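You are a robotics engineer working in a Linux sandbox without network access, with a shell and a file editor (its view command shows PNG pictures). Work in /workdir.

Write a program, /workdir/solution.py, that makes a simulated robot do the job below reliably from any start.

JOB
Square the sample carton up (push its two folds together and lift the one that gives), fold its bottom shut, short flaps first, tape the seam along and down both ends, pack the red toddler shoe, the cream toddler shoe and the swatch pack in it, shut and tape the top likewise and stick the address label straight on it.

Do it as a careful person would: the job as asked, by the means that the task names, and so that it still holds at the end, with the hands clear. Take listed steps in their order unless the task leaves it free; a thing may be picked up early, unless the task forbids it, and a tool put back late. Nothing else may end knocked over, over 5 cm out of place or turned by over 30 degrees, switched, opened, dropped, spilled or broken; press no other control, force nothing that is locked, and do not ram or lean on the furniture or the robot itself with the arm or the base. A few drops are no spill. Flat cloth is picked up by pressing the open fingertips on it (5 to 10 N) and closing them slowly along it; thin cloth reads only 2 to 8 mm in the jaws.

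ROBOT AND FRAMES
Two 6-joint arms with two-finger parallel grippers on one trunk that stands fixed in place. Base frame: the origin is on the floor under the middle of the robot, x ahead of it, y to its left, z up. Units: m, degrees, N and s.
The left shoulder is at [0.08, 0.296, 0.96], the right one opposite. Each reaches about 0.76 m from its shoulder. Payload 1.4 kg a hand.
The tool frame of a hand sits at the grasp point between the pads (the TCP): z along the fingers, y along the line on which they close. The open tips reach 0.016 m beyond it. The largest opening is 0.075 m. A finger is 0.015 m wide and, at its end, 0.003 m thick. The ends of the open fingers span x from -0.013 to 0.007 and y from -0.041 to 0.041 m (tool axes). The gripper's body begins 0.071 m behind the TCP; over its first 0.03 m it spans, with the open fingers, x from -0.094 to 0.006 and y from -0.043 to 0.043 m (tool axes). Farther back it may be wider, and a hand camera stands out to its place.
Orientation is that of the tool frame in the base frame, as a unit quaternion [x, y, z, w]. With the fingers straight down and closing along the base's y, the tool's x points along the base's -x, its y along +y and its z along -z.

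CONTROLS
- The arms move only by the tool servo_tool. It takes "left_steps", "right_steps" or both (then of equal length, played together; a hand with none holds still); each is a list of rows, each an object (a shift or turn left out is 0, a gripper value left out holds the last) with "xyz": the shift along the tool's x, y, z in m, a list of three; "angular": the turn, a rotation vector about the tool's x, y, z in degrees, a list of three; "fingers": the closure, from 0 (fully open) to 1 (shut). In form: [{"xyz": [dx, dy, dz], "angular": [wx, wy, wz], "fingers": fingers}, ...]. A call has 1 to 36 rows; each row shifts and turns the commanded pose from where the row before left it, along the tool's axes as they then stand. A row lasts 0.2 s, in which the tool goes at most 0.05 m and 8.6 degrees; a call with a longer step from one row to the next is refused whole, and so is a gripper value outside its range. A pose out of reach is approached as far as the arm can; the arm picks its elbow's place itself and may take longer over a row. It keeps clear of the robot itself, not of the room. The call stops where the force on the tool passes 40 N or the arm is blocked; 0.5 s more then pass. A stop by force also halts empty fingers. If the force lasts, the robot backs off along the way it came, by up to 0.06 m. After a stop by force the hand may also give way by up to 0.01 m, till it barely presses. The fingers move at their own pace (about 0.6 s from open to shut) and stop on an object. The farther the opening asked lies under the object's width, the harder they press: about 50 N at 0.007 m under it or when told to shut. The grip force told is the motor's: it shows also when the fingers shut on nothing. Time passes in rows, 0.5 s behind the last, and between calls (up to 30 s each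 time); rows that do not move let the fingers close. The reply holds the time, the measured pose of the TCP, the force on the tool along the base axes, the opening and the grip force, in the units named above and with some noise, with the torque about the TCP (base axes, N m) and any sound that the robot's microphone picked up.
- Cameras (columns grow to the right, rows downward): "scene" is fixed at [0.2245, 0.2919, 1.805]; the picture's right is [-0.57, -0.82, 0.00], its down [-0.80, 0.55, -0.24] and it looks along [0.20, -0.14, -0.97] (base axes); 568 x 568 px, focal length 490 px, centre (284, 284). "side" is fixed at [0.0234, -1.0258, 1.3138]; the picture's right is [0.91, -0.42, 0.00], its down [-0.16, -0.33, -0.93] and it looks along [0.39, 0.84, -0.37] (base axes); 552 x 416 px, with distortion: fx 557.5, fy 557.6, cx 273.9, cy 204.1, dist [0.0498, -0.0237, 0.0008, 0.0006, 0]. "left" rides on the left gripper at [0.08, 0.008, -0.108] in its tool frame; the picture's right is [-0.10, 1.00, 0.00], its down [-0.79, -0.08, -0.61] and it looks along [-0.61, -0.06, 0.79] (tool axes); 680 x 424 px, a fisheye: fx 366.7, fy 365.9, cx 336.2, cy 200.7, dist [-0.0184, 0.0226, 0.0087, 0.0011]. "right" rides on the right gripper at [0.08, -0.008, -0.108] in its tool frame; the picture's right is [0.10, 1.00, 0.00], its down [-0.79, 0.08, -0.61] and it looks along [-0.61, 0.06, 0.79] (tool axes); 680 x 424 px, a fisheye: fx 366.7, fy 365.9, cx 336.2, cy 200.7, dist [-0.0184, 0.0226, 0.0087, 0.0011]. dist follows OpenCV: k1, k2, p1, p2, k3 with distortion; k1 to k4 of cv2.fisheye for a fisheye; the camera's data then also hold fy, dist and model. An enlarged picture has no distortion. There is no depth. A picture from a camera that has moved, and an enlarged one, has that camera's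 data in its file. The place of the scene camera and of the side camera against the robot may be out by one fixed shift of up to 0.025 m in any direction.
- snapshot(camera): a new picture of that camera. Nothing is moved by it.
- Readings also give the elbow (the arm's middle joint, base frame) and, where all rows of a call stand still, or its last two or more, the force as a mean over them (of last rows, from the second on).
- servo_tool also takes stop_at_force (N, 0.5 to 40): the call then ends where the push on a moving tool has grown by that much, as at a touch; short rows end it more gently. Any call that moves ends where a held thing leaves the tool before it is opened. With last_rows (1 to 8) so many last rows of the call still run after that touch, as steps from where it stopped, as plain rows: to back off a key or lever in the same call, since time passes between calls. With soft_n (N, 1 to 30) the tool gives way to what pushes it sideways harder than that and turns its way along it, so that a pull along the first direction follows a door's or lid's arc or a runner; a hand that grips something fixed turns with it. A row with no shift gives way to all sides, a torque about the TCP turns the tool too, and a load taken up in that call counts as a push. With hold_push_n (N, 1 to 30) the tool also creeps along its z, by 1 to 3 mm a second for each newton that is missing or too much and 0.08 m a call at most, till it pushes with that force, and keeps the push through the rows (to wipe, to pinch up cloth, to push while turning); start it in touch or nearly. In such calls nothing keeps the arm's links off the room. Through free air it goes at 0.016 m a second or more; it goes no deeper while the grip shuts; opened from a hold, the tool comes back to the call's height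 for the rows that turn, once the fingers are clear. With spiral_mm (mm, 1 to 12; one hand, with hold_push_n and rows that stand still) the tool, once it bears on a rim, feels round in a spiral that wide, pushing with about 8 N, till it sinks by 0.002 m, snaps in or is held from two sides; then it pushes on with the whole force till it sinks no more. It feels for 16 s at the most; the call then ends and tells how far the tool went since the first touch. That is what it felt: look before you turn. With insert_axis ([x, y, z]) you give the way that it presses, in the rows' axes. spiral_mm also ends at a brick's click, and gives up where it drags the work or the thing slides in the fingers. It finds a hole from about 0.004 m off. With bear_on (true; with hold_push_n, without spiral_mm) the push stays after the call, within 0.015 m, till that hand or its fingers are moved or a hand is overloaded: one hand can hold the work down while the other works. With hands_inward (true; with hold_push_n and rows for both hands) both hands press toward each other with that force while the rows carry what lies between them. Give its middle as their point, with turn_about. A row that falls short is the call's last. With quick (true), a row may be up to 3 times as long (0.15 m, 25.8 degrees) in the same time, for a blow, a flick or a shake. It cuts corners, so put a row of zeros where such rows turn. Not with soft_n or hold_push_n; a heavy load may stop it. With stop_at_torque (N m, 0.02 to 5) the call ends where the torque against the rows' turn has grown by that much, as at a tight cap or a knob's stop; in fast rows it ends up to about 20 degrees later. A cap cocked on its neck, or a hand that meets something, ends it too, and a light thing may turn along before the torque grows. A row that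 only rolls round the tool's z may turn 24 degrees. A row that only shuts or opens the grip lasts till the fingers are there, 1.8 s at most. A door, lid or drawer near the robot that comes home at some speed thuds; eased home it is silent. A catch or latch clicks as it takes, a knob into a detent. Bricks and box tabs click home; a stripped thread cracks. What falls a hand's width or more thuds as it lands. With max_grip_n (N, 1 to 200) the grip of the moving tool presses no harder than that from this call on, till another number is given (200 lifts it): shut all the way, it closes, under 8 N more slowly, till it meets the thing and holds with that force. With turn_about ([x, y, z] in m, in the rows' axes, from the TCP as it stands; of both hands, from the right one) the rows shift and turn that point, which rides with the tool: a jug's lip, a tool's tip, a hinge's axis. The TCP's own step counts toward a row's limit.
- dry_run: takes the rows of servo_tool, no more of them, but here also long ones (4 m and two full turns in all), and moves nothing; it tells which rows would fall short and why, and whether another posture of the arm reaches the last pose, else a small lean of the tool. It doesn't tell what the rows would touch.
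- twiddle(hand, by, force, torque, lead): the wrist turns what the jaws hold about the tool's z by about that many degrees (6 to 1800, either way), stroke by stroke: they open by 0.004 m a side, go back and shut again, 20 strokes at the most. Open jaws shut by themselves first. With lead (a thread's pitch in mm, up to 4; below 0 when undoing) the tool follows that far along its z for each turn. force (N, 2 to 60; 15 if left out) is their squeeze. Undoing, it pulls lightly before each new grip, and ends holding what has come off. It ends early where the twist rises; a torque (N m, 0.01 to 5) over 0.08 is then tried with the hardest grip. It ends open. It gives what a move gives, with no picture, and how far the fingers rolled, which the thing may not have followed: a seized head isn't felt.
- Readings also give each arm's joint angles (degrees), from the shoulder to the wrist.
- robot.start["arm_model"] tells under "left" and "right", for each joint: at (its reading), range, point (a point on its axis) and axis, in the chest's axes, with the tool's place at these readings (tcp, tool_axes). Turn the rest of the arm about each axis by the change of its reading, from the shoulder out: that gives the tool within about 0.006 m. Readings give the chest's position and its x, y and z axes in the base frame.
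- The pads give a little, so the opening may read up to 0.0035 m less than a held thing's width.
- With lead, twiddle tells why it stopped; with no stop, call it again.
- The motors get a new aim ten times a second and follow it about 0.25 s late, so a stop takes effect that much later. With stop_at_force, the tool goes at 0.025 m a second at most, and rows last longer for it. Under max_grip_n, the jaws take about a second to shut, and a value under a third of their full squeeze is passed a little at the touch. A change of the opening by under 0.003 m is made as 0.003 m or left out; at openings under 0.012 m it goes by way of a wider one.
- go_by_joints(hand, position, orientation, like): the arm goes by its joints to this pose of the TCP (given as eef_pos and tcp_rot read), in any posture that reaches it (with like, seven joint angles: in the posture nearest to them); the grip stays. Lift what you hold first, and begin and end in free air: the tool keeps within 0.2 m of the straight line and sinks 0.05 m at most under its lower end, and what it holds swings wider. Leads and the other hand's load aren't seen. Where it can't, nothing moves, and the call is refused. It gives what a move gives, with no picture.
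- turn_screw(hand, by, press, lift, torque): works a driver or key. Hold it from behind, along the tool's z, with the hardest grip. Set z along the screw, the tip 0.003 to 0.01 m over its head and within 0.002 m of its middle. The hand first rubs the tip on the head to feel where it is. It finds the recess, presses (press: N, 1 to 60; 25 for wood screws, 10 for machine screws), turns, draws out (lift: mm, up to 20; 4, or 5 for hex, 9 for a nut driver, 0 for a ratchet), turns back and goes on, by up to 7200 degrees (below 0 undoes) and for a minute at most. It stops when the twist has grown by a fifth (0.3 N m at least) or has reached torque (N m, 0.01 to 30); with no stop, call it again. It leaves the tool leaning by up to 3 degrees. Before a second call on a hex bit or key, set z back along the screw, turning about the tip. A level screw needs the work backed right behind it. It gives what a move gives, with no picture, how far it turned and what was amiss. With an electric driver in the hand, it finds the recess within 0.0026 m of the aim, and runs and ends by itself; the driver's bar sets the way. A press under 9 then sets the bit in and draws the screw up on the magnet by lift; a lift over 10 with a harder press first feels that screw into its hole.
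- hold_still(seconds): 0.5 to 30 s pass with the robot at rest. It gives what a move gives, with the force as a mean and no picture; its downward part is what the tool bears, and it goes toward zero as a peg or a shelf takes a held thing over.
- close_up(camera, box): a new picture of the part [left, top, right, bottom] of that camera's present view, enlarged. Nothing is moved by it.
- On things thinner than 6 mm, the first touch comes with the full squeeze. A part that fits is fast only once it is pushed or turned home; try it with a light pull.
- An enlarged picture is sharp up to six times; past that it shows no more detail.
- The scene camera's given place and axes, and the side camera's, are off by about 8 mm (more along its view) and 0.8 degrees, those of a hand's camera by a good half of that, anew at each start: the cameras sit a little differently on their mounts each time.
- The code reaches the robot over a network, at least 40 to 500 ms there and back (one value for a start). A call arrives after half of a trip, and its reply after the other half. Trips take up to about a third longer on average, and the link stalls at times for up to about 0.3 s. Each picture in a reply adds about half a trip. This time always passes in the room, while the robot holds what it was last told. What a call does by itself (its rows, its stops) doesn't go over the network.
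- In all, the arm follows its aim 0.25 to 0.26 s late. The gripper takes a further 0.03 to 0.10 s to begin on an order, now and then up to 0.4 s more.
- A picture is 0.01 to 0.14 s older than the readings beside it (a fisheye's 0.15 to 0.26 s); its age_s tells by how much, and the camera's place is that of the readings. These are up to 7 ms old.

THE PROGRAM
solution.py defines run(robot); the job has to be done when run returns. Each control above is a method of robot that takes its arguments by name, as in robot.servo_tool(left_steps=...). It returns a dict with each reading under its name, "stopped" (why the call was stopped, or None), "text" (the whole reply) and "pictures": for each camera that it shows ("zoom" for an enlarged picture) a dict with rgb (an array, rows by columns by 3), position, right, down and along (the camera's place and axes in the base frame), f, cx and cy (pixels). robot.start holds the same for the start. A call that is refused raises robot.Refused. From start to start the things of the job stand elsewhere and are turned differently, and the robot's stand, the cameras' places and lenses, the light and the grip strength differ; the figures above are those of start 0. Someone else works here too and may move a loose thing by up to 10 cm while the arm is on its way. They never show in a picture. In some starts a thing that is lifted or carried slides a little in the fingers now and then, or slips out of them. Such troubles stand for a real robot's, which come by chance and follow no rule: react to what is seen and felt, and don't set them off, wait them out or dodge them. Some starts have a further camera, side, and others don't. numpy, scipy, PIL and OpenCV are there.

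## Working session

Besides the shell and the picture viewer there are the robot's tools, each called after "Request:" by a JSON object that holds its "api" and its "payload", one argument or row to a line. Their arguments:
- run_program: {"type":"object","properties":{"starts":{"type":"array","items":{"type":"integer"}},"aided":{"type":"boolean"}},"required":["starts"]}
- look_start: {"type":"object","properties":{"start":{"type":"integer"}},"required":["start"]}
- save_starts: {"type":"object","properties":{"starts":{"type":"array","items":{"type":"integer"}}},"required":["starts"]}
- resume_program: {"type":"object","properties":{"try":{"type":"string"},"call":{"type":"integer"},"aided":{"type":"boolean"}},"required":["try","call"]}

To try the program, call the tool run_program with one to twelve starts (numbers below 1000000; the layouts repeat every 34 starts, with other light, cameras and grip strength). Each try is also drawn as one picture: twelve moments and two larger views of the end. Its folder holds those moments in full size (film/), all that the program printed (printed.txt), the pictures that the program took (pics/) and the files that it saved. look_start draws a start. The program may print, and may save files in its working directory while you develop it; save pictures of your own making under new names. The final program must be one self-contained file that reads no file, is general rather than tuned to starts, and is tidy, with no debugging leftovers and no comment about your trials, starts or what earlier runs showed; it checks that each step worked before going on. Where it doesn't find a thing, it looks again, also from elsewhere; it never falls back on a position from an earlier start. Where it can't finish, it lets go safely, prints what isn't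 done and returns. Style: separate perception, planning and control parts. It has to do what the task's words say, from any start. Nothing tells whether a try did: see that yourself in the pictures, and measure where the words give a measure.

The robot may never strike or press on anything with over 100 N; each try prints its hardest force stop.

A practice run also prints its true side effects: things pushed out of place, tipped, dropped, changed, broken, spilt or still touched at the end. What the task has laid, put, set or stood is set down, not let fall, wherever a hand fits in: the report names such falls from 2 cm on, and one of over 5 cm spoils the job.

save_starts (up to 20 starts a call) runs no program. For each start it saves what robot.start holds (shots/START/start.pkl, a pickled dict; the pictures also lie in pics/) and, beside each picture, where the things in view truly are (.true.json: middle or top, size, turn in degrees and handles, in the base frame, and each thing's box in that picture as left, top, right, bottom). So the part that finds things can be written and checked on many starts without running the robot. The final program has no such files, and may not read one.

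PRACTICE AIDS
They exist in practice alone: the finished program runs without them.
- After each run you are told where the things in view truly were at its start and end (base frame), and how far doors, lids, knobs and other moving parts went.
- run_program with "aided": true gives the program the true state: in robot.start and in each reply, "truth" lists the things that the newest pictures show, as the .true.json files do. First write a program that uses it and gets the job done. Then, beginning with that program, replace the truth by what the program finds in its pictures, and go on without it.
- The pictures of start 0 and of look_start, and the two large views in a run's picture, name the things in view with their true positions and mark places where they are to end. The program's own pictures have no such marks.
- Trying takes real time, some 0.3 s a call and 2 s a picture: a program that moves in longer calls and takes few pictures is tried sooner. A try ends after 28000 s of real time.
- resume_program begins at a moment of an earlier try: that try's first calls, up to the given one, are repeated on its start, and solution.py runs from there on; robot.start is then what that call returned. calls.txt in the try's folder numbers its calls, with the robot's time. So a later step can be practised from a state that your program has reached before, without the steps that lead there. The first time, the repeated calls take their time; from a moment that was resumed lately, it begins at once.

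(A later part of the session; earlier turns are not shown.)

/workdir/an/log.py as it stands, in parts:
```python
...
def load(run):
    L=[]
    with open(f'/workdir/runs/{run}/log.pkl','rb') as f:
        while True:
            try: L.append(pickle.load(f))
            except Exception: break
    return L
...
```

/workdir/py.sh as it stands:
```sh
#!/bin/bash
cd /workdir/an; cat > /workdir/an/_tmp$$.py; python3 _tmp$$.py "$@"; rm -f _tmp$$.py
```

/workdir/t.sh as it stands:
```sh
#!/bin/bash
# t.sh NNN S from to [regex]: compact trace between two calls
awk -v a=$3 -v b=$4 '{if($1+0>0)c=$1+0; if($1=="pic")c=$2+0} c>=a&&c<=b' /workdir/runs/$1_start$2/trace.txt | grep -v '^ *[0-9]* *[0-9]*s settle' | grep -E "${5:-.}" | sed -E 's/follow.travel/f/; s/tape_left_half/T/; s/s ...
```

```bash
cd /workdir && cat src/a_geometry.py
```

```text
"""Erects, packs, tapes and labels the sample carton with two soft arms.

Parts: GEOMETRY (frames, arm and work models), PERCEPTION (what the pictures show),
PLANNING (hand paths and their rating), CONTROL (driving the arms) and JOB (the steps and their checks).
Lengths are in m, angles in degrees, forces in N.
"""
import copy
import itertools
import math
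import re
from contextlib import suppress
from dataclasses import dataclass, field, replace
from functools import partial

import cv2
import numpy as np
from scipy.ndimage import map_coordinates
from scipy.optimize import least_squares
from scipy.spatial.transform import Rotation

# ======================================================================================================
# GEOMETRY
# ======================================================================================================

ZERO = np.zeros(3)
EYE = np.eye(3)
AHEAD, LEFTWARD, UP = EYE
TABLE = 0.74


class Trouble(Exception):
    """A step did not work out."""


def unit(vector):
    vector = np.asarray(vector, float)
    return vector / np.linalg.norm(vector)


def cos_sin(degrees):
    return math.cos(math.radians(degrees)), math.sin(math.radians(degrees))


def wrap(degrees, period=360):
    return (degrees + period / 2) % period - period / 2


def heading_of(vector):
    return math.degrees(math.atan2(vector[1], vector[0]))


def at_height(point, z):
    return np.array([point[0], point[1], z])


def turn(axis, degrees):
    """Rotation matrix about an axis, or a stack of them for an array of angles."""
    x, y, z = unit(axis)
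    cross = np.array([[0, -z, y], [z, 0, -x], [-y, x, 0]])
    angle = np.radians(degrees)[..., None, None]
    return EYE + np.sin(angle) * cross + (1 - np.cos(angle)) * (cross @ cross)


def yaw(degrees):
    c, s = cos_sin(degrees)
    return np.array([[c, -s, 0], [s, c, 0], [0, 0, 1]])


def rotvec(matrix):
    return np.degrees(Rotation.from_matrix(matrix).as_rotvec())


def from_rotvec(degrees):
    return Rotation.from_rotvec(np.radians(degrees)).as_matrix()


def angle_between(first, second):
    return math.degrees(math.acos(np.clip((np.sum(first * second) - 1) / 2, -1, 1)))


def slerp(first, second, share):
    return first @ from_rotvec(rotvec(first.T @ second) * share)


def tool_axes(z, x=None, y=None):
    """Tool orientation with the fingers along z and its x or y axis as near as can be to the one given."""
    z = unit(z)
    x = unit(np.cross(y, z)) if x is None else unit(x - z * np.dot(x, z))
    return np.column_stack([x, np.cross(z, x), z])


@dataclass
class Box:
    centre: np.ndarray
    axes: np.ndarray
    half: tuple

    def distance(self, points):
        """Signed distance of points from the box."""
        beyond = np.abs((points - self.centre) @ self.axes) - self.half
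        return np.linalg.norm(beyond.clip(0), axis=-1) + beyond.max(-1).clip(None, 0)

    def corners(self):
        signs = np.array(list(itertools.product((-1, 1), repeat=3)))
        return self.centre + (signs * self.half) @ self.axes.T


# --- The arms ---

SIDE = {'left': 1, 'right': -1}
JOINT_LOW = np.array([-148, -88, 2, -88, 2, -118.0])
JOINT_HIGH = np.array([173, 118, 175, 88, 178, 118.0])
SHOULDER_OFFSET, UPPER_ARM, FOREARM, FOREARM_CRANK, WRIST_LINK = 0.02, 0.264, 0.25224, 13.76, 0.0739
WRIST_TO_TCP = np.array([0.0441, 0, 0.1664])
TIPS = np.array([0, 0, 0.016])
FULL_OPENING = 0.075


def arm_base(hand):
    return np.array([0.06, 0.3 * SIDE[hand], 0.96])


def forward(hand, joints):
    """TCP, tool axes, elbow and end of the forearm for one or many sets of joint angles."""
    side = SIDE[hand]
    q = np.moveaxis(np.asarray(joints, float), -1, 0)
    swing = turn(UP, -side * q[0])
    out = swing[..., 0]

    def link(pitch):
        pitch = np.radians(pitch)[..., None]
        return out * np.sin(pitch) + UP * np.cos(pitch)

    elbow = arm_base(hand) + out * SHOULDER_OFFSET + UPPER_ARM * link(q[1])
    forearm_end = elbow + FOREARM * link(q[1] + q[2] - FOREARM_CRANK)
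    pitch = q[1] + q[2] + q[3]
    axes = swing @ turn(LEFTWARD, pitch) @ turn(AHEAD, side * (90 - q[4])) @ turn(UP, -side * q[5])
    return forearm_end + WRIST_LINK * link(pitch) + axes @ WRIST_TO_TCP, axes, elbow, forearm_end


def inverse(hand, tcp, axes):
    """Joint angles for one or many tool poses, and how many degrees they keep from the arm's limits."""
    side = SIDE[hand]
    wrist = tcp - axes @ WRIST_TO_TCP - arm_base(hand)
    swing = np.degrees(np.arctan2(wrist[..., 1], wrist[..., 0]))
    local = turn(UP, -swing) @ axes
    x, z = local[..., 0], local[..., 2]
    pitch = (np.arctan2(z[..., 0], z[..., 2]) + np.pi / 4) % (2 * np.pi) - np.pi / 4
    unrolled = np.stack([np.cos(pitch), 0 * pitch, -np.sin(pitch)], -1)
    roll = np.arctan2((x * np.cross(z, unrolled)).sum(-1), (x * unrolled).sum(-1))
    out = np.hypot(wrist[..., 0], wrist[..., 1]) - SHOULDER_OFFSET - WRIST_LINK * np.sin(pitch)
    rise = wrist[..., 2] - WRIST_LINK * np.cos(pitch)
    reach = np.hypot(out, rise)
    bend = np.arccos(np.clip((reach ** 2 - UPPER_ARM ** 2 - FOREARM ** 2) / (2 * UPPER_ARM * FOREARM), -1, 0.998))
    shoulder = np.arctan2(out, rise) - np.arctan2(FOREARM * np.sin(bend), UPPER_ARM + FOREARM * np.cos(bend))
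    elbow = bend + math.radians(FOREARM_CRANK)
    sideways = np.pi / 2 + side * np.arcsin(np.clip(z[..., 1], -1, 1))
    joints = np.degrees(np.stack([0 * roll, shoulder, elbow, pitch - shoulder - elbow, sideways, -side * roll], -1))
    joints[..., 0] = -side * swing
    slack = np.minimum(joints - JOINT_LOW, JOINT_HIGH - joints).min(-1)
    return joints, np.minimum(slack, (UPPER_ARM + FOREARM - 0.003 - reach) * 800)


def jacobian(hand, joints):
    """Motion of the tool (m and rad, base axes) for each radian of each joint."""
    tcp, axes, _, _ = forward(hand, joints + np.vstack([np.zeros(6), np.eye(6) * 0.01]))
    return np.vstack([(tcp[1:] - tcp[0]).T, np.radians(rotvec(axes[1:] @ axes[0].T)).T]) / math.radians(0.01)


@dataclass(frozen=True)
class Aim:
    """Brings the tool's point `at` to `point`, pushing there and bearing a weight that acts at `weight_at`."""
    point: np.ndarray
    axes: np.ndarray
    opening: float = 0.0
    push: np.ndarray = field(default_factory=ZERO.copy)
    at: np.ndarray = field(default_factory=TIPS.copy)
    weight: float = 0.0
    weight_at: np.ndarray = field(default_factory=ZERO.copy)

    @property
    def tcp(self):
        return self.point - self.axes @ self.at

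    def shifted(self, by, **changes):
        return replace(self, point=self.point + by, **changes)

    def carried(self, old, new):
        """The same aim at work that has gone from one place to another."""
        turned = yaw(new.heading - old.heading)
        return replace(self, point=at_height(new.centre + turned @ (self.point - old.centre), self.point[2]),
                       axes=turned @ self.axes, push=turned @ self.push)

    def toward(self, goal, share):
        start = self.tcp + self.axes @ goal.at
        return replace(goal, point=start + (goal.point - start) * share, axes=slerp(self.axes, goal.axes, share),
                       push=self.push + (goal.push - self.push) * share,
                       weight=self.weight + (goal.weight - self.weight) * share)


# --- The carton ---

LENGTH, WIDTH, HEIGHT, FLAP, BOARD = 0.24, 0.17, 0.101, 0.0855, 0.0036
OPEN, SPRUNG, SHUT = (0, 0, 0), (90, 50, 50), (90, 90, 90)


@dataclass(frozen=True)
class Placed:
    """Something that stands on the table; `along` is its long side."""
    centre: np.ndarray
    heading: float

    @property
    def axes(self):
        return yaw(self.heading)

    @property
    def along(self):
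        return self.axes[:, 0]

    @property
    def across(self):
        return self.axes[:, 1]

    def spot(self, along, across, z):
        return at_height(self.centre + self.along * along + self.across * across, z)

    def moved(self, dx, dy, turned=0):
        return replace(self, centre=self.centre + (dx, dy, 0), heading=self.heading + turned)

    def block(self, along, across, low, high):
        """The box that spans these ranges in the thing's own axes, with heights over the table."""
        return Box(self.spot(sum(along) / 2, sum(across) / 2, TABLE + (low + high) / 2), self.axes,
                   ((along[1] - along[0]) / 2, (across[1] - across[0]) / 2, (high - low) / 2))


class FlatCarton(Placed):
    """The carton before it is squared up; `along` runs from the fold that stays down to the one that gives."""
    HALF = (LENGTH + WIDTH) / 2

    def boxes(self):
        panels = []
        for size, along, height, slope, deep in ((LENGTH, -WIDTH, 0.002, 0, 0.137), (WIDTH, LENGTH, 0.005, 2, 0.133),
                                                 (WIDTH, -LENGTH, 0.009, 2, 0.133), (LENGTH, WIDTH, 0.012, 0, 0.137)):
            centre, axes = self.spot(along / 2, 0, TABLE + height), self.axes @ turn(LEFTWARD, -slope)
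            panels += [Box(centre, axes, (size / 2, deep - FLAP, BOARD / 2)), Box(centre, axes, (size / 2 - 0.003, deep, BOARD / 2))]
        return panels


@dataclass(frozen=True)
class Carton(Placed):
    """The squared carton; `along` runs from the left hand's end to the right hand's.

    `upper` and `lower` hold the angles of the (short, near, far) flaps; while the carton lies, `upper` is its near end.
    """
    upper: tuple = OPEN
    lower: tuple = OPEN
    lying: bool = False
    shear: float = 0.0

    @property
    def middle(self):
        if self.lying:
            return at_height(self.centre, TABLE + WIDTH / 2 * cos_sin(self.shear)[0] + BOARD)
        return at_height(self.centre, TABLE + HEIGHT / 2 + (FLAP if self.lower == OPEN else BOARD / 2))

    @property
    def balance_point(self):
        """The empty carton's centre of weight, which lies toward its open end."""
        return self.middle + (-self.across if self.lying else UP) * 0.013 * ((self.upper == OPEN) - (self.lower == OPEN))

    @property
    def rim(self):
        """Height of the upper long flaps' creases."""
        return self.middle[2] + HEIGHT / 2

    @property
    def top(self):
        return self.rim + BOARD / 2

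    def tipped(self):
        """The carton after a quarter turn in which its near side goes up."""
        if self.lying:
            return replace(self, lying=False)
        return replace(self, lying=True, upper=self.lower, lower=self.upper, shear=0.0)

    def flattened(self):
        """The lying carton as it would be if it fell flat."""
        return FlatCarton(self.spot(WIDTH / 2 * (1 + cos_sin(self.shear)[1]), 0, TABLE), self.heading)

    def on_flap(self, outward, angle, radius, gap=0.0):
        """A point over an upper flap, given the way that its wall faces, and the direction that folds the flap."""
        short = abs(outward @ self.along) > 0.5
        c, s = cos_sin(angle)
        crease = at_height(self.centre + outward * (LENGTH if short else WIDTH) / 2, self.rim - BOARD * short)
        folding = -UP * s - outward * c
        return crease + (UP * c - outward * s) * radius - folding * gap, folding

    def hollow(self):
        """The room between the walls and the open flaps."""
        return self.block((-LENGTH / 2, LENGTH / 2), (-WIDTH / 2, WIDTH / 2), 0, self.rim + FLAP - TABLE)

    def surround(self):
        """Thick walls round the hollow, which no part of a hand can straddle."""
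        hollow = self.hollow()
        return [replace(hollow, centre=hollow.centre + sign * way) for sign in (1, -1) for way in (self.along * LENGTH, self.across * WIDTH)]

    def boxes(self):
        side, tube = (UP, -self.across) if self.lying else (self.across, UP)
        side = turn(tube, self.shear) @ side
        panels = []
        for kind, run, size, offset in ((0, side, WIDTH, self.along * (LENGTH + BOARD) / 2),
                                        (1, self.along, LENGTH, side * (WIDTH + BOARD) / 2)):
            crease = HEIGHT / 2 - BOARD * (1 - kind)
            for sign in (1, -1):
                wall = self.middle + sign * offset
                inward = np.cross(tube, run) * (sign if kind == 0 else -sign)
                panels.append(Box(wall, np.column_stack([run, tube, inward]), (size / 2, crease, BOARD / 2)))
                for end, angles in ((tube, self.upper), (-tube, self.lower)):
                    c, s = cos_sin(angles[kind * (1 + (sign > 0))])
                    out = end * c + inward * s
                    panels.append(Box(wall + end * crease + out * FLAP / 2, np.column_stack([run, out, inward * c - end * s]),
                                      (size / 2 - 0.003, FLAP / 2, BOARD / 2)))
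        return panels


# --- The other things ---

class Gun(Placed):
    """The tape gun lying on its side, head first; the points below are taken from its middle."""
    MID_HEIGHT, GRIPPED, SQUEEZE = 0.029, (0.015, 0.028), 200
    HANDLE, ROLL, ROLLER = np.array([[-0.0868, -0.0175, 0], [0.026, 0.007, 0], [0.141, -0.050, 0]])
    ROLL_RADIUS, ROLLER_RADIUS = 0.0555, 0.012
    WEIGHT, WEIGHT_AT = 5.4, np.array([0.02, 0, 0])

    @property
    def middle(self):
        return at_height(self.centre, TABLE + self.MID_HEIGHT)

    def handle(self):
        return [Box(self.middle + self.axes @ self.HANDLE, self.axes, (0.0615, 0.0095, 0.014))]

    def boxes(self):
        roll = [Box(self.middle + self.axes @ self.ROLL, yaw(angle), (self.ROLL_RADIUS, 0.023, self.MID_HEIGHT))
                for angle in (0, 45, 90, 135)]
        return self.handle() + roll + [self.block((0.08, 0.154), (-0.063, 0.0), 0, 0.058)]


class OverturnedGun(Gun):
    """The tape gun lying on its other side."""

    @property
    def axes(self):
        return yaw(self.heading) @ turn(AHEAD, 180)


class StandingGun(Gun):
    """The tape gun standing on its roll."""
    MID_HEIGHT, GRIPPED = 0.02, (0.027, 0.042)

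    def handle(self):
        return [Box(self.middle - self.along * 0.084, self.axes @ turn(LEFTWARD, -7), (0.0615, 0.016, 0.009))]

    def boxes(self):
        return self.handle() + [self.block(along, (-0.029, 0.029), 0, height)
                                for along, height in (((-0.045, 0.154), 0.06), ((-0.02, 0.07), 0.1))]


class Shoe(Placed):
    """`along` points to the toe, off whose dome the jaws would slide; GRIPS is where they hold (least, liked, most)."""
    SIZE, GRIPPED, SQUEEZE, GRIPS = (0.141, 0.05, 0.045), (0.026, 0.048), 25, (-0.024, -0.012, -0.003)

    def boxes(self):
        length, width, height = self.SIZE
        return [self.block((-length / 2, length / 2), (-width / 2, width / 2), 0, height)]


class Swatch(Shoe):
    SIZE, GRIPPED, GRIPS = (0.075, 0.046, 0.025), (0.034, 0.056), (-0.018, 0, 0.018)


class Label(Placed):
    """The label; `along` points to the end that stands out of its feeder."""
    HALF, GRIPPED, SQUEEZE = (0.057, 0.038), (-0.001, 0.002), 200
    FEEDER_HEIGHT = 0.075

    def sheet(self):
        return [Box(self.centre, self.axes, (*self.HALF, 0.0002))]

    def boxes(self):
        return self.sheet() + [self.block((-0.086, 0.034), (-0.06, 0.06), 0, self.FEEDER_HEIGHT)]
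```

```bash
cd /workdir && for s in 106 109; do echo "== $s"; grep -n -B6 -A6 "left them" runs/064_start$s/trace.txt | grep -v settle | cut -c1-190 | head -24; done
```

```text
== 106
597-525 1332s lay_strip                l[2 1 -1]f7 c[511 -72 792] h78 t89 w89 b:89,-,90,90 t:90,90,90,90 H[-56 16 14] rip
598-526 1333s lay_strip                l[7 0 4]f7 c[511 -72 792] h78 t89 w89 b:89,-,90,90 t:90,90,90,90 H[-56 16 14] snap rip
599-527 1335s lay_strip.EASE           l[7 -6 14] r[7 1 -3]f15 c[511 -72 792] h78 t89 w89 b:89,-,90,90 t:90,90,90,90 H[-61 16 15] 
600-528 1338s lay_strip.CUT            l[1 -5 0] c[511 -72 792] h78 t89 w89 b:89,-,90,90 t:90,90,90,90 H[-60 19 17] snap
601-529 1339s lay_strip.GO             l[0 -3 4] c[511 -72 792] h78 t89 w89 b:89,-,90,90 t:90,90,90,90 H[-59 17 14] 
602-530 1344s follow.travel.come       l[0 0 0] c[511 -72 792] h78 t89 w89 b:89,89,90,90 t:90,90,90,90  thud
603:!! Trying again: what the fingers held has left them.
604-531 1349s draw_back.let_go.tape    l[0 1 4] r[2 1 6] c[513 -72 792] h79 t89 w89 b:89,-,90,90 t:90,90,90,90  
605-532 1356s follow.travel.stand_aside l[1 1 2] r[1 -3 -2] b:-,-,-,- t:-,-,-,-  
606-   pic 533 close_up scene
607-   SEE carton 0.2s [519 -71] -100.2   
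608-534 1360s follow.travel.stand_aside l[0 2 -1] b:-,-,-,- t:-,-,-,-  
609-   pic 535 close_up scene
== 109
575-499 1417s lay_strip                l[10 2 9]f8 c[485 -139 792] h72 t89 w89 b:89,-,90,90 t:90,90,90,90 H[-46 15 28] rip snap rip
576-500 1419s lay_strip                l[12 1 12]f8 c[485 -139 792] h72 t89 w89 b:89,-,90,90 t:90,90,90,90 H[-47 15 28] rip
577-501 1421s lay_strip.EASE           l[14 -7 24] r[9 3 1]f15 c[485 -139 792] h72 t89 w89 b:89,-,90,90 t:90,90,90,90 H[-53 15 30] 
578-502 1424s lay_strip.CUT            l[0 -6 -2] c[485 -139 792] h72 t89 w89 b:89,-,90,90 t:90,90,90,90 H[-52 16 32] snap
579-503 1426s lay_strip.GO             l[-1 -4 6] c[485 -139 792] h72 t89 w89 b:89,-,90,90 t:90,90,90,90 H[-51 13 29] 
580-504 1430s follow.travel.come       l[0 0 0] c[484 -139 792] h72 t89 w89 b:89,89,90,90 t:90,90,90,90  thud
581:!! Trying again: what the fingers held has left them.
582-505 1435s draw_back.let_go.tape    l[0 0 0] r[2 1 5] c[487 -139 792] h73 t89 w89 b:89,-,90,90 t:90,90,90,90  
583-506 1443s follow.travel.stand_aside l[1 -1 1] r[3 -2 -1] b:-,-,-,- t:-,-,-,-  
584-   pic 507 close_up scene
585-   SEE carton 0.2s [480 -135] -106.3   
586-508 1446s follow.travel.stand_aside l[-1 3 -1] b:-,-,-,- t:-,-,-,-  
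587-   pic 509 close_up scene
```

```bash
cd /workdir && grep -n "gun\|Gun" src/b_perception.py | head -30; cat dev/h.py | head -150
```

```text
279:def find_gun(look):
285:            gun = (Gun if aside * ahead > 0 else OverturnedGun)(place.centre, wrap(place.heading + 180 * (ahead < 0)))
286:            gun = replace(gun, centre=gun.centre - gun.axes @ Gun.HANDLE)
287:            x, agreement = look.fit(part, lambda x: nudged(gun, x).handle(), 3, reach=0.006)
289:                return nudged(gun, x)
290:    return None if hubs else find_standing_gun(look)
293:def find_standing_gun(look):
295:    def roll_shows(gun):
296:        left, band, right = (look.at(look.brown & ~look.hidden, [gun.spot(along, across, TABLE + 0.095) for along in np.linspace(-0.01, 0.06, 8)])
300:    for part, place, length, width in look.patches(look.clean(look.reddish, 0.002), TABLE + StandingGun.MID_HEIGHT, 0.002):
302:            gun = max((StandingGun(place.spot(0.084 * way, 0, TABLE), heading_of(way * place.along)) for way in (1, -1)), key=roll_shows)
303:            x, agreement = look.fit(part, lambda x: nudged(gun, x).handle(), 3, reach=0.006)
304:            if roll_shows(gun) > 0.6 and agreement > 0.6:
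305:                return nudged(gun, x)
332:    """Its brown insole tells it from the gun's handle."""

# ---------------- dev harness ----------------
import sys as _sys, pickle as _pk, time as _time, traceback as _tb, os as _os
np.set_printoptions(precision=3, suppress=True, linewidth=200)
_logf = None
_print = print
def _p(*a):
    _print(*a, file=_logf, flush=True)
def _print2(*a):
    _p('!!', *a); _print(*a)
class _Rec:
    def __init__(s, robot, calls):
        s._r = robot; s.Refused = robot.Refused; s._f = open('log.pkl', 'wb'); s.calls = calls; s.start = robot.start; s.T = {}; s.fresh = set(); s.npic = 0; s.time = 0
        s._note(robot.start); _pk.dump(('start', {'call': calls}, s._code(robot.start)), s._f)
    def _note(s, r):
        s.time = r.get('time', s.time); s.fresh = set()
        for t in r.get('truth') or []:
            n = t['name']
            if n == 'toddler shoe': n = 'red shoe' if t['size'][2] < 0.0445 else 'cream shoe'
            n = n.replace('sample carton ', ''); s.T[n] = t; s.fresh.add(n)
    @staticmethod
    def _code(r): return {**r, 'pictures': {k: {**p, 'rgb': cv2.imencode('.png', np.asarray(p['rgb'], np.uint8))[1]} for k, p in r.get('pictures', {}).items()}}
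    def __getattr__(s, name):
        def call(**kw):
            r = getattr(s._r, name)(**kw); s.calls += 1; s._note(r); _pk.dump((name, kw, s._code(r)), s._f); s._f.flush()
            if r.get('pictures'): _p('   pic', s.calls, name, kw['camera'])
            return r
        return call
def _true_carton(T, fresh):
    th = [abs(o - T[k]['now']) for k, o in (('right wall', 0), ('left wall', 0), ('back wall', 180)) if k in fresh]
    def fit(t):
        c, s = cos_sin(t); u = np.array([c, 0, s]); n = np.array([-s, 0, c]); A = []; B = []
        mid = {'front': np.zeros(3), 'left': np.array([-.12, 0, .0018]) + .085 * u + .0018 * n, 'right': np.array([.12, 0, .0018]) + .085 * u - .0018 * n, 'back': .17 * u + [0, 0, .0036]}
        for k, m in mid.items():
            if k + ' wall' in fresh: A.append(m); B.append(T[k + ' wall']['centre'])
            for e, sg in (('bottom', -1), ('top', 1)):
                if f'{k} {e} flap' in fresh: A.append(m + LEFTWARD * sg * (.0505 if k in ('front', 'back') else .0468)); B.append(T[f'{k} {e} flap']['pivot'])
        if len(A) < 3 or np.linalg.svd(np.array(A) - np.mean(A, 0))[1][1] < .02: return None
        A = np.array(A); B = np.array(B); R, e = Rotation.align_vectors(B - B.mean(0), A - A.mean(0)); R = R.as_matrix()
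        return e, B.mean(0) + R @ (.085 * u + [0, 0, .0018] - A.mean(0)), R, t
    return fit(th[0] if th else 90)
def _mm(v): return '[' + ' '.join('%d' % round(x * 1000) for x in v) + ']'
def _state(r):
    c = _true_carton(r.T, r.fresh); g = lambda k: '%d' % r.T[k]['now'] if k in r.fresh else '-'
    return ('c%s h%d t%d w%d ' % (_mm(c[1]), heading_of(c[2][:, 0]), math.degrees(math.asin(np.clip(c[2][2, 1], -1, 1))), c[3]) if c else '') + ' '.join(e[0] + ':' + ','.join(g(f'{k} {e} flap') for k in ('left', 'right', 'front', 'back')) for e in ('bottom', 'top'))
_TRUE = {'gun': ('red tape gun', Gun, 0, 360), 'label': ('address label', Label, -90, 360), 'red shoe': ('red shoe', Shoe, 0, 180), 'cream shoe': ('cream shoe', Shoe, 0, 180), 'swatch pack': ('swatch pack', Swatch, 0, 180)}
def _held(r, job):
    k = job.held and _TRUE[job.held.name][0]
    if k not in r.fresh: return ''
    tcp, R = job.arms.pose(job.held.hand); t = r.T[k]
    return 'H%s' % _mm((t['centre'] - tcp) @ R) + (' y%d t%d' % (t['yaw'], t['tilt']) if job.held.name != 'gun' else '')
def _hook(r, job):
    G = globals(); move = Arms.move
    def move2(self, paths, *a, **k):
        f = _sys._getframe(1); tag = []
        while f and len(tag) < 3:
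            if isinstance(f.f_locals.get('self'), Job) or f.f_code.co_name == 'settle': tag.append(f.f_code.co_name)
            ph = f.f_locals.get('phases') or getattr(f.f_locals.get('stroke'), 'phases', None)
            if isinstance(ph, dict):
                tag += [n.upper() for n, p in ph.items() if p is paths or n == f.f_locals.get('name')]; break
            f = f.f_back
        try: move(self, paths, *a, **k)
        finally:
            _p('%3d %4ds %-24s' % (r.calls, r.time, '.'.join(tag)), ' '.join('%s%s%s' % (h[0], _mm(self.lag(h)), 'f%d' % np.linalg.norm(self.aim[h].push) if self.aim[h].push.any() else '') for h in paths), _state(r), _held(r, job), ' '.join(w for w in self.heard.replace(',', ' ').split() if w.isalpha()))
    Arms.move = move2
    grip = Arms.grip
    def grip2(self, hand, opening, *a):
        if SHOTS and not opening: r.snapshot(camera=hand)
        if SHOTS and opening and job.held: r.snapshot(camera=hand)
        grip(self, hand, opening, *a); tcp, R = self.pose(hand)
        n = min((n for n in r.T if n in [v[0] for v in _TRUE.values()]), key=lambda n: np.linalg.norm(tcp - r.T[n]['centre']), default=None)
        _p('%3d grip %s %.3f -> %.4f' % (r.calls, hand, opening, self.opening(hand)), n and (n, n in r.fresh, 'in tool', _mm((r.T[n]['centre'] - tcp) @ R), 'at', _mm(r.T[n]['centre']), r.T[n]['yaw'], r.T[n]['tilt']))
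    Arms.grip = grip2
    def diff(tag, f, t, per):
        bad = f is None or t is not None and (np.linalg.norm((f.centre - t.centre)[:2]) > .014 or abs(wrap(f.heading - t.heading, per)) > 8)
        _p('   SEE', tag, 'NONE' if f is None else '%s %.1f' % (_mm(f.centre[:2]), f.heading), 'err %s %.1f' % (_mm((f.centre - t.centre)[:2]), wrap(f.heading - t.heading, per)) if f and t else '', 'shear %.0f' % f.shear if getattr(f, 'shear', 0) else '', 'BAD' * bool(bad and f))
        return bad
    li = Look.__init__; seef = open('see.pkl', 'wb')
    def li2(self, view, white, balls=()): li(self, view, white, balls); self.args = white, balls, r.calls
    Look.__init__ = li2
    def rec(name, look, args, f, t):
        d = lambda o: o and (type(o).__name__, vars(o))
        _pk.dump((name, look.view.origin, look.view.axes, *look.args, [d(a) for a in args], d(f), d(t)), seef); seef.flush()
    def finder(name, fn):
        def find(look):
            f = fn(look); k, C, o, per = _TRUE[name]; t = C(np.array(r.T[k]['centre']), r.T[k]['yaw'] + o) if k in r.T else None
            rec(name, look, (), f, t)
            if t and not f and not (look.view.shows(look.view.project(t.centre)) and look.at(look.hidden, [t.centre])[0] < .5): return f
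            return t if diff(name, f, t, per) and HELP and t else f
        return find
    for n in FINDERS: FINDERS[n] = finder(n, FINDERS[n])
    fc = G['find_carton']
    def fc2(look, e, *a, **k):
        t0 = _time.process_time(); f = fc(look, e, *a, **k); c = _true_carton(r.T, r.fresh)
        a = (e, *a); e = f or e; t = c and replace(e, centre=c[1], heading=e.heading + wrap(heading_of(c[2][:, 0]) - e.heading, 180))
        rec('carton', look, a, f, t); free = look.hidden[look.view.silhouette(e.boxes())].mean() < .05
        return t if diff('carton %.1fs' % (_time.process_time() - t0), f, t, 180) and HELP and t and (f or free) else f
    G['find_carton'] = fc2
    fl = G['find_label_over_carton']; ib = G['is_background']
    def fl2(look, e):
        f = fl(look, e); k = r.T['address label']; t = Label(np.array(k['centre']), k['yaw'] - 90); rec('label over', look, (e,), f, t)
        diff('label over %s z%d t%d' % (_mm((t.centre - job.carton.centre) @ job.carton.axes)[:-4], (t.centre - e.centre)[2] * 1000, k['tilt']), f, t, 180); return f
    G['find_label_over_carton'] = fl2
    def ib2(views):
        a, b = (cv2.getRectSubPix(v.rgb, (15, 9), v.project(p).tolist()).mean((0, 1)) + 4 for v, p in views); _p('   BG', views[0][0].project(views[0][1]).round(), (b / a).round(2)); return ib(views)
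    G['is_background'] = ib2
    take = Job.lift
    def take2(self, *a):
        take(self, *a)
        if SHOTS: r.snapshot(camera=self.held.hand)
    Job.lift = take2
    ready = Job.ready
    def ready2(self, plan):
        s = ready(self, plan); _p('   PLAN strain %.2f' % s.strain); return s
    Job.ready = ready2
    fr = G['find_route']
    def fr2(*a):
        t0 = _time.process_time(); w = fr(*a)
        if w[1] > .002: _p('   ROUTE', a[0], 'fails by %.3f %.1fs' % (w[1], _time.process_time() - t0))
        return w
    G['find_route'] = fr2
    solve = Calibration.solve
    def solve2(self):
        a = solve(self); c = _true_carton(r.T, r.fresh); _p('   CAL %.2f' % a, _mm(self.scene_error[0]), {h: (o.round(1), _mm(s)) for h, (o, s) in self.arm_error.items()}, c and _mm((self.flat.centre - c[1])[:2])); return a
    Calibration.solve = solve2
_CLASSES = {n: c for n, c in list(globals().items()) if isinstance(c, type) and c.__module__ == __name__}
def _blank_job():
    G = globals(); A, E = Arms, Eyes; G['Arms'] = G['Eyes'] = lambda r: None
    j = Job(None); G['Arms'], G['Eyes'] = A, E; return j
def run(robot):
    global _logf
    _logf = open('trace.txt', 'w'); r = _Rec(robot, int(RES[1]) if RES else 0); first = 0
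    class P(_pk.Pickler):
        def persistent_id(s, o): return 'robot' if o is r else o.__name__ if isinstance(o, type) and _CLASSES.get(o.__name__) is o else None
    class U(_pk.Unpickler):
        def persistent_load(s, i): return r if i == 'robot' else _CLASSES[i]
    if RES: first, job, r.T = U(open(f'/workdir/runs/{RES[0]}/ck{RES[1]}.pkl', 'rb')).load()
    else: job = Job(r)
    for k in ('carton', 'station'):
        c = getattr(job, k)
        if isinstance(c, Carton) and len(c.upper) == 2: setattr(job, k, replace(c, upper=c.upper + c.upper[1:], lower=c.lower + c.lower[1:]))
    for k, v in vars(Job(r) if not RES else _blank_job()).items(): vars(job).setdefault(k, v)
    globals()['TRIES'] = TRIES if RETRY else 1; globals()['print'] = _print2; _hook(r, job); t0 = _time.time()
    for i, (name, step) in list(enumerate(job.steps()))[first:STOP]:
        job.arms.reading = {k: v for k, v in job.arms.reading.items() if k != 'pictures'}; job.eyes.scene.rgb = job.eyes.scene.rgb[..., :0]
        P(open(f'ck{r.calls}.pkl', 'wb')).dump((i, job, r.T)); _p(f'=== {i} {name} (call {r.calls}, real {_time.time() - t0:.0f}s)')
        try: step()
        except Exception as e:
            _p(_tb.format_exc()[-900:] if not isinstance(e, Trouble) else 'TROUBLE %s' % e); print('FAILED', i, name, repr(e)[:200]); r.snapshot(camera='scene'); return
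    print('done', r.time)
```

```bash
cd /workdir && python3 an/show.py 3 520 064_start106:535 064_start109:509 2>&1 | tail -3; cat an/show.py; grep -n -B4 -A12 "left them" runs/064_start110/trace.txt | grep -v settle | cut -c1-150 | head -30
```

```text
# show.py cols size RUN:call,call ... -> pics/a.png
from log import *
cols,size=int(sys.argv[1]),int(sys.argv[2]); ims=[]
for a in sys.argv[3:]:
    run,calls=a.split(':'); L=load(run); c0=L[0][1].get('call',0)
    for c in calls.split(','):
        im=pic(L[int(c)-c0])['rgb'].copy(); cv2.putText(im,f'{run[-3:]}:{c}',(5,25),0,.8,(255,255,0),2); ims.append(im)
h=max(i.shape[0]/i.shape[1] for i in ims)
ims=[np.pad(i,((0,int(i.shape[1]*h)-i.shape[0]+1),(0,0),(0,0))) for i in ims]
sheet(ims,cols,(size,int(size*h)))
199-173  474s lay_strip                l[-1 -5 2]f8 c[388 -100 876] h60 t-89 w90 b:99,101,90,90 t:0,-,-,-1 H[-59 19 16] 
200-174  476s lay_strip                l[0 -5 1]f8 c[388 -100 876] h60 t-89 w90 b:99,101,90,90 t:0,-,-,-1 H[-59 19 15] 
201-175  477s lay_strip.EASE           l[-4 -7 7] r[8 9 3]f15 c[388 -100 876] h60 t-89 w90 b:99,101,90,90 t:0,-,-,-1 H[-61 19 16] 
202-176  480s lay_strip.CUT            l[0 0 0] c[388 -100 876] h60 t-89 w90 b:99,101,90,90 t:0,-,2,-1  snap
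203:!! Trying again: what the fingers held has left them.
204-177  486s draw_back.let_go.tape    l[1 -1 3] r[0 1 5] c[387 -100 876] h60 t-89 w90 b:99,101,90,90 t:0,-,1,0  
205-178  493s follow.travel.stand_aside l[0 0 3] r[3 -2 0] b:99,-,-,- t:0,-,-,-  
206-   pic 179 close_up scene
207-   SEE carton 0.2s [393 -101] -119.8   
208-180  496s follow.travel.stand_aside l[0 0 -2] b:99,-,-,- t:0,-,-,-  
209-   pic 181 close_up scene
210-   SEE gun NONE   
211-182  500s follow.travel.stand_aside l[1 -1 2] r[-1 3 0] b:-,-,-,- t:-,-,-,-  
212-   pic 183 close_up scene
213-   SEE gun [539 78] -161.7 err [28 -50] -44.7  BAD
214-!! Trying again: the arms have no room for it.
215-184  507s draw_back.let_go.tape_left_half l[0 -13 -1] r[-2 8 -2] b:-,-,-,- t:-,-,-,-  
```

```bash
cd /workdir && sed -n 1,135p src/b_perception.py
```

```text
# ======================================================================================================
# PERCEPTION
# ======================================================================================================

BOX_EDGES = [(a, a + bit) for a in range(8) for bit in (1, 2, 4) if not a & bit]


class View:
    """A picture with its camera."""

    def __init__(self, picture):
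        self.rgb = np.asarray(picture['rgb'], np.uint8)
        self.origin = np.array(picture['position'], float)
        self.axes = np.column_stack([picture['right'], picture['down'], picture['along']])
        self.focus = np.array([picture['f'], picture.get('fy', picture['f'])], float)
        self.middle = np.array([picture['cx'], picture['cy']], float) - 0.5
        self.fisheye = picture['dist'] if picture.get('model') == 'fisheye' else None

    def placed(self, origin, axes):
        view = copy.copy(self)
        view.origin, view.axes = origin, axes
        return view

    def project(self, points):
        local = (np.asarray(points) - self.origin) @ self.axes
        if self.fisheye is None:
            return self.middle + self.focus * local[..., :2] / local[..., 2:]
        radius = np.linalg.norm(local[..., :2], axis=-1, keepdims=True) + 1e-9
        angle = np.arctan2(radius, local[..., 2:]).clip(0, 1.4)
        angle = angle * np.polyval([*self.fisheye[::-1], 1], angle ** 2)
        return self.middle + self.focus * local[..., :2] * angle / radius

    def on_level(self, pixels, z):
        """Where the rays through pixels of an undistorted picture meet the level z."""
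        flat = (np.asarray(pixels, float) - self.middle) / self.focus
        rays = np.concatenate([flat, np.ones_like(flat[..., :1])], -1) @ self.axes.T
        return self.origin + rays * (z - self.origin[2]) / rays[..., 2:]

    def pixel_size(self, point):
        return np.linalg.norm(point - self.origin, axis=-1) / self.focus[0]

    def shows(self, pixels):
        return ((pixels > 3) & (pixels < np.array(self.rgb.shape[1::-1]) - 4)).all(-1)

    def silhouette(self, boxes):
        image = np.zeros(self.rgb.shape[:2], np.uint8)
        for box in boxes:
            points = self.project(box.corners() if self.fisheye is None else edge_points([box]))
            cv2.fillConvexPoly(image, cv2.convexHull(np.round(points * 16).astype(np.int32)), 1, shift=4)
        return image > 0


def edge_points(boxes, count=10):
    """Points along the boxes' edges, leaving out the very short ones."""
    ends = np.array([box.corners() for box in boxes])[:, BOX_EDGES].reshape(-1, 2, 3)
    ends = ends[np.linalg.norm(ends[:, 0] - ends[:, 1], axis=1) > 0.012]
    share = ((np.arange(count) + 0.5) / count)[:, None]
    return (ends[:, :1] * (1 - share) + ends[:, 1:] * share).reshape(-1, 3)


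def disc(radius):
    return cv2.getStructuringElement(cv2.MORPH_ELLIPSE, (2 * max(1, round(radius)) + 1,) * 2)


def morph(mask, operation, radius):
    return cv2.morphologyEx(mask.astype(np.uint8), operation, disc(radius)) > 0


def blobs(mask):
    """The connected parts of a mask with their holes filled, largest first."""
    contours = cv2.findContours(mask.astype(np.uint8), cv2.RETR_EXTERNAL, cv2.CHAIN_APPROX_NONE)[0]
    for contour in sorted(contours, key=cv2.contourArea, reverse=True):
        yield cv2.drawContours(np.zeros(mask.shape, np.uint8), [contour], 0, 1, -1) > 0


def filled(mask):
    contours = cv2.findContours(mask.astype(np.uint8), cv2.RETR_EXTERNAL, cv2.CHAIN_APPROX_NONE)[0]
    return cv2.drawContours(np.zeros(mask.shape, np.uint8), contours, -1, 1, -1) > 0


def hull(mask):
    corners = cv2.convexHull(np.argwhere(mask)[:, ::-1].astype(np.int32))
    return cv2.fillConvexPoly(np.zeros(mask.shape, np.uint8), corners, 1) > 0


def signed_distance(mask):
    inside, outside = (cv2.distanceTransform(part.astype(np.uint8), cv2.DIST_L2, 5) for part in (mask, ~mask))
    return np.where(mask, 0.5 - inside, outside - 0.5).clip(-1000, 1000).astype(float)


def sample(image, pixels):
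    return map_coordinates(image, np.moveaxis(pixels[..., ::-1], -1, 0), order=1, mode='nearest')


def outline_of(view, boxes):
    """Which of the boxes' edge points lie on their outline in the view."""
    pixels = view.project(edge_points(boxes))
    silhouette = filled(morph(view.silhouette(boxes), cv2.MORPH_CLOSE, 0.005 / view.pixel_size(boxes[0].centre)))
    return view.shows(pixels) & (sample(signed_distance(silhouette), pixels) > -1.3)


def table_white(view):
    """The table's colour in a view."""
    spots = np.stack(np.meshgrid(np.arange(0.3, 0.68, 0.01), np.arange(-0.5, 0.55, 0.01), [TABLE]), -1).reshape(-1, 3)
    pixels = view.project(spots)
    columns, rows = pixels[view.shows(pixels)].astype(int).T
    colours = view.rgb[rows, columns].astype(float)
    if len(colours) < 50:
        raise Trouble('the table is not in view')
    blue = colours[:, 2]
    low, high = np.percentile(blue[blue >= 0.68 * np.percentile(blue, 98)], (45, 80))
    return np.median(colours[(blue >= low) & (blue <= high)], axis=0)


class Look:
    """A view with its colours against the table's (how red, yellow and bright) and the part that the arms hide."""

    def __init__(self, view, white, balls=()):
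        self.view = view
        level = (cv2.GaussianBlur(view.rgb.astype(np.float32), (0, 0), 0.7) + 2) / (white + 2)
        self.red = np.log(level[..., 0] / level[..., 1])
        self.yellow = np.log(level[..., 1] / level[..., 2])
        self.bright = level[..., 1]
        warm = self.red + self.yellow
        self.brown = (warm > 0.27) & (self.red > 0.3 * self.yellow) & (self.red < 1.5 * self.yellow) & (self.bright > 0.045)
        self.card = self.brown & (warm < 0.85) & (self.bright > 0.2)
        self.reddish = (self.red > 0.35) & (self.yellow < 0.35 * self.red)
        self.blue = (self.yellow < -0.2) & (self.red < 0.05)
        self.dark = (self.bright < 0.45) & (np.abs(self.red) + np.abs(self.yellow) < 0.3) | (self.bright < 0.1)
        hidden = np.zeros(self.red.shape, np.uint8)
        for ball in balls:
            centre = np.clip(view.project(ball[:3]), -1e5, 1e5).astype(int)
            cv2.circle(hidden, tuple(centre.tolist()), int((ball[3] + 0.012) / view.pixel_size(ball[:3])), 1, -1)
        self.hidden = hidden > 0
```

View /workdir/pics/a.png

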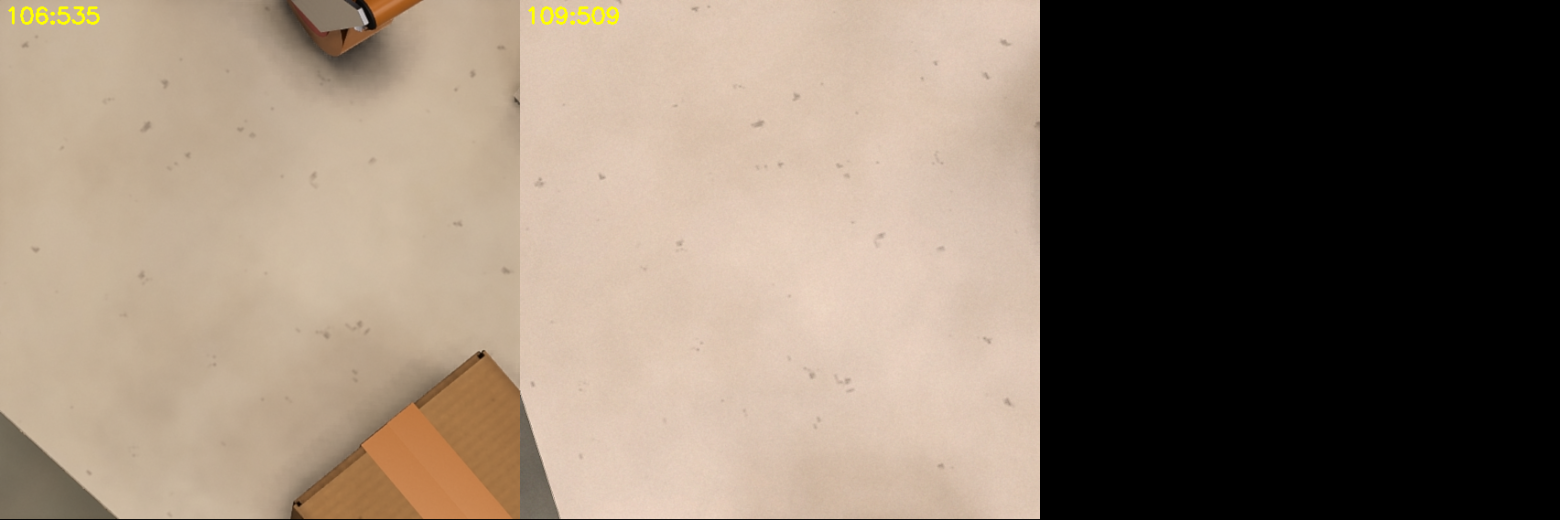

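```bash
cd /workdir && sed -n 135,185p src/b_perception.py; echo ...; sed -n 272,308p src/b_perception.py
```

```text
        self.hidden = hidden > 0

    def patches(self, mask, z, least=0.0):
        """Each connected part of a mask, with the rectangle that it covers on the level z: (part, place, length, width)."""
        for part in blobs(mask):
            contour = max(cv2.findContours(part.astype(np.uint8), cv2.RETR_EXTERNAL, cv2.CHAIN_APPROX_NONE)[0], key=len)
            points = self.view.on_level(contour[:, 0], z)[:, :2].astype(np.float32)
            if cv2.contourArea(points) < least:
                return
            centre, size, angle = cv2.minAreaRect(points * 1000)
            place = Placed(np.array([centre[0] / 1000, centre[1] / 1000, z]), angle + 90 * (size[1] > size[0]))
            yield part, place, max(size) / 1000, min(size) / 1000

    def clean(self, mask, specks=0.0, gaps=0.0):
        """A mask without specks and gaps up to these radii."""
        size = (self.view.origin[2] - TABLE - 0.05) / self.view.focus[0]
        if specks:
            mask = morph(mask, cv2.MORPH_OPEN, specks / size)
        return morph(mask, cv2.MORPH_CLOSE, gaps / size) if gaps else mask

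    def at(self, image, points):
        return sample(image.astype(float), self.view.project(np.array(points)))

    def fit(self, mask, model, count, reach=0.012):
        """Fits the outline of model(x), a list of boxes, to a mask; gives x and the share of the outline that agrees."""
        distance, x = signed_distance(mask), np.zeros(count + 1)
        size = self.view.pixel_size(model(x)[0].centre)
        for scale in (reach, reach / 3, 0.0015):
            outline = outline_of(self.view, model(x))
            seen = outline & (self.at(self.hidden, edge_points(model(x))) < 0.5)
            if seen.sum() <= 0.45 * outline.sum():
                return x, 0.0

            def misfit(x):
                """The last of x is how many mm the mask spills over the outline."""
                return (self.at(distance, edge_points(model(x))[seen]) * size + x[-1] / 1000) / scale

            x = least_squares(lambda x: np.r_[misfit(x), 0.02 * x, x[-1] * 0.001 / scale], x, loss='cauchy', max_nfev=15, ftol=1e-3).x
        agrees = np.abs(misfit(x)) < 2.2
        slopes = np.array([misfit(x + step) - misfit(x - step) for step in np.eye(count + 1)[:2] * 2])[:, agrees] * 1.5 / 4
        return x, float(agrees.mean()) * (np.linalg.eigvalsh(slopes @ slopes.T)[0] > 3 and abs(x[-1]) < 7)


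def nudged(thing, x):
    """A thing shifted by x[0] and x[1] mm and turned by x[2] degrees."""
    return thing.moved(x[0] / 1000, x[1] / 1000, x[2])


def in_reach(place):
    return 0.15 < place.centre[0] < 0.78 and abs(place.centre[1]) < 0.68

...
        if len(edge) < 12:
            return None
        sides = [look.at(look.bright, edge + outward * step) for step in (-0.002, 0.002)]
        contrasts[angle] = np.median(np.abs(np.log(sides[0] / sides[1])))
    return max(contrasts, key=contrasts.get) if max(contrasts.values()) > 0.15 else 0


def find_gun(look):
    parts = [patch for patch in look.patches(look.clean(look.reddish, 0.002), TABLE + 0.04, 0.001) if in_reach(patch[1])]
    hubs = [place for _, place, length, width in parts if 0.06 < width and length < 0.095]
    for (part, place, length, width), hub in itertools.product(parts, hubs):
        ahead, aside, _ = (hub.centre - place.centre) @ place.axes
        if 0.09 < length < 0.15 and width < 0.04 and 0.09 < abs(ahead) < 0.15 and 0.005 < abs(aside) < 0.045:
            gun = (Gun if aside * ahead > 0 else OverturnedGun)(place.centre, wrap(place.heading + 180 * (ahead < 0)))
            gun = replace(gun, centre=gun.centre - gun.axes @ Gun.HANDLE)
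            x, agreement = look.fit(part, lambda x: nudged(gun, x).handle(), 3, reach=0.006)
            if agreement > 0.6:
                return nudged(gun, x)
    return None if hubs else find_standing_gun(look)


def find_standing_gun(look):
    """No hub shows then, but the roll does, as a narrow brown band in line with the handle."""
    def roll_shows(gun):
        left, band, right = (look.at(look.brown & ~look.hidden, [gun.spot(along, across, TABLE + 0.095) for along in np.linspace(-0.01, 0.06, 8)])
                             for across in (0.05, 0, -0.05))
        return band.mean() - min(left.mean(), right.mean())

    for part, place, length, width in look.patches(look.clean(look.reddish, 0.002), TABLE + StandingGun.MID_HEIGHT, 0.002):
        if 0.09 < length < 0.145 and width < 0.048 and in_reach(place) and look.reddish[part].mean() > 0.9:
            gun = max((StandingGun(place.spot(0.084 * way, 0, TABLE), heading_of(way * place.along)) for way in (1, -1)), key=roll_shows)
            x, agreement = look.fit(part, lambda x: nudged(gun, x).handle(), 3, reach=0.006)
            if roll_shows(gun) > 0.6 and agreement > 0.6:
                return nudged(gun, x)
    return None
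```

```bash
cd /workdir && ./t.sh 064 106 534 560 | head -30;  ./t.sh 064 109 508 530 | head -20; python3 an/show.py 3 520 064_start106:537 064_start109:511 064_start110:183
```

```text
534 f.aside l[0 2 -1] 
 pic 535 
 SEE gun NONE 
536 f.aside l[0 -2 3] r[-1 4 1] 
 pic 537 
 SEE gun NONE 
 pic 538 
 SEE gun NONE 
 pic 539 
 pic 540 
541 f.aside l[0 3 2] r[-2 1 1] 
 pic 542 
 SEE gun NONE 
 pic 543 
 SEE gun NONE 
 pic 544 
 pic 545 
546 f.come l[-5 -3 -5] c[512 -72 792] h79 t89 w89 b:-,89,90,90 t:90,90,90,90 
 pic 549  left
550 f.come l[2 4 2] 
 pic 553  left
554 f.come l[2 -6 2] 
 pic 556  left
557 f.come l[-9 -3 -7] t:-,90,-,- 
 pic 560  left
508 f.aside l[-1 3 -1] 
 pic 509 
 SEE gun NONE 
510 f.aside l[2 -1 1] r[-3 4 3] 
 pic 511 
 SEE gun NONE 
 pic 512 
 SEE gun NONE 
 pic 513 
 pic 514 
515 f.aside l[1 2 -1] r[1 0 0] 
 pic 516 
 SEE gun NONE 
 pic 517 
 SEE gun NONE 
 pic 518 
 pic 519 
520 f.come l[2 -4 1] c[486 -139 792] h72 t89 w89 b:-,89,90,- t:-,90,90,90 
 pic 522  left
523 f.come l[5 7 1] 
```

View /workdir/pics/a.png

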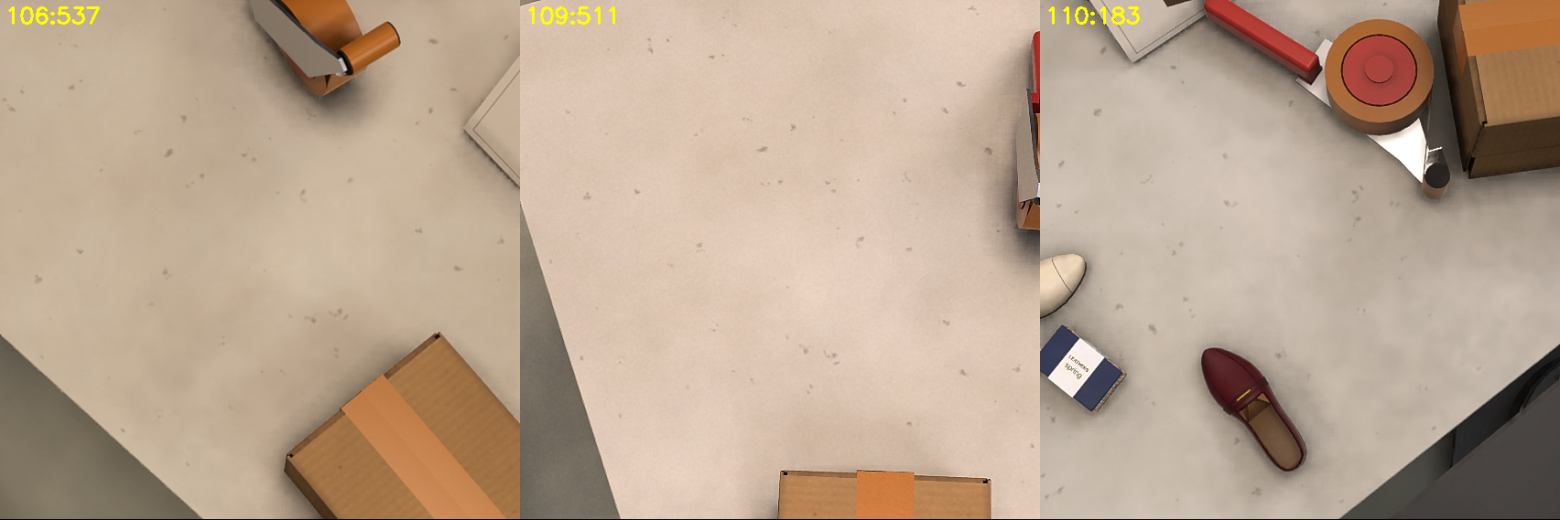

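```bash
cd /workdir && python3 an/show.py 2 700 064_start106:538 064_start109:512; ./py.sh <<'E'
from log import *
for run,c in (('064_start106',538),('064_start109',512),('064_start110',183)):
    L=load(run)
    for t in L[c][2]['truth']:
        if 'gun' in t['name']: print(run,{k:v for k,v in t.items() if k not in('box',)})
    for t in L[0][2]['truth']:
        if 'gun' in t['name']: print('  start',{k:v for k,v in t.items() if k not in('box',)})
E
```

```text
  start {'name': 'red tape gun', 'centre': [0.4, 0.231, 0.769], 'size': [0.307, 0.125, 0.058], 'yaw': 9.0, 'tilt': 0, 'foot_top_z': [0.74, 0.798], 'handles': [[0.311, 0.199, 0.769]]}
```

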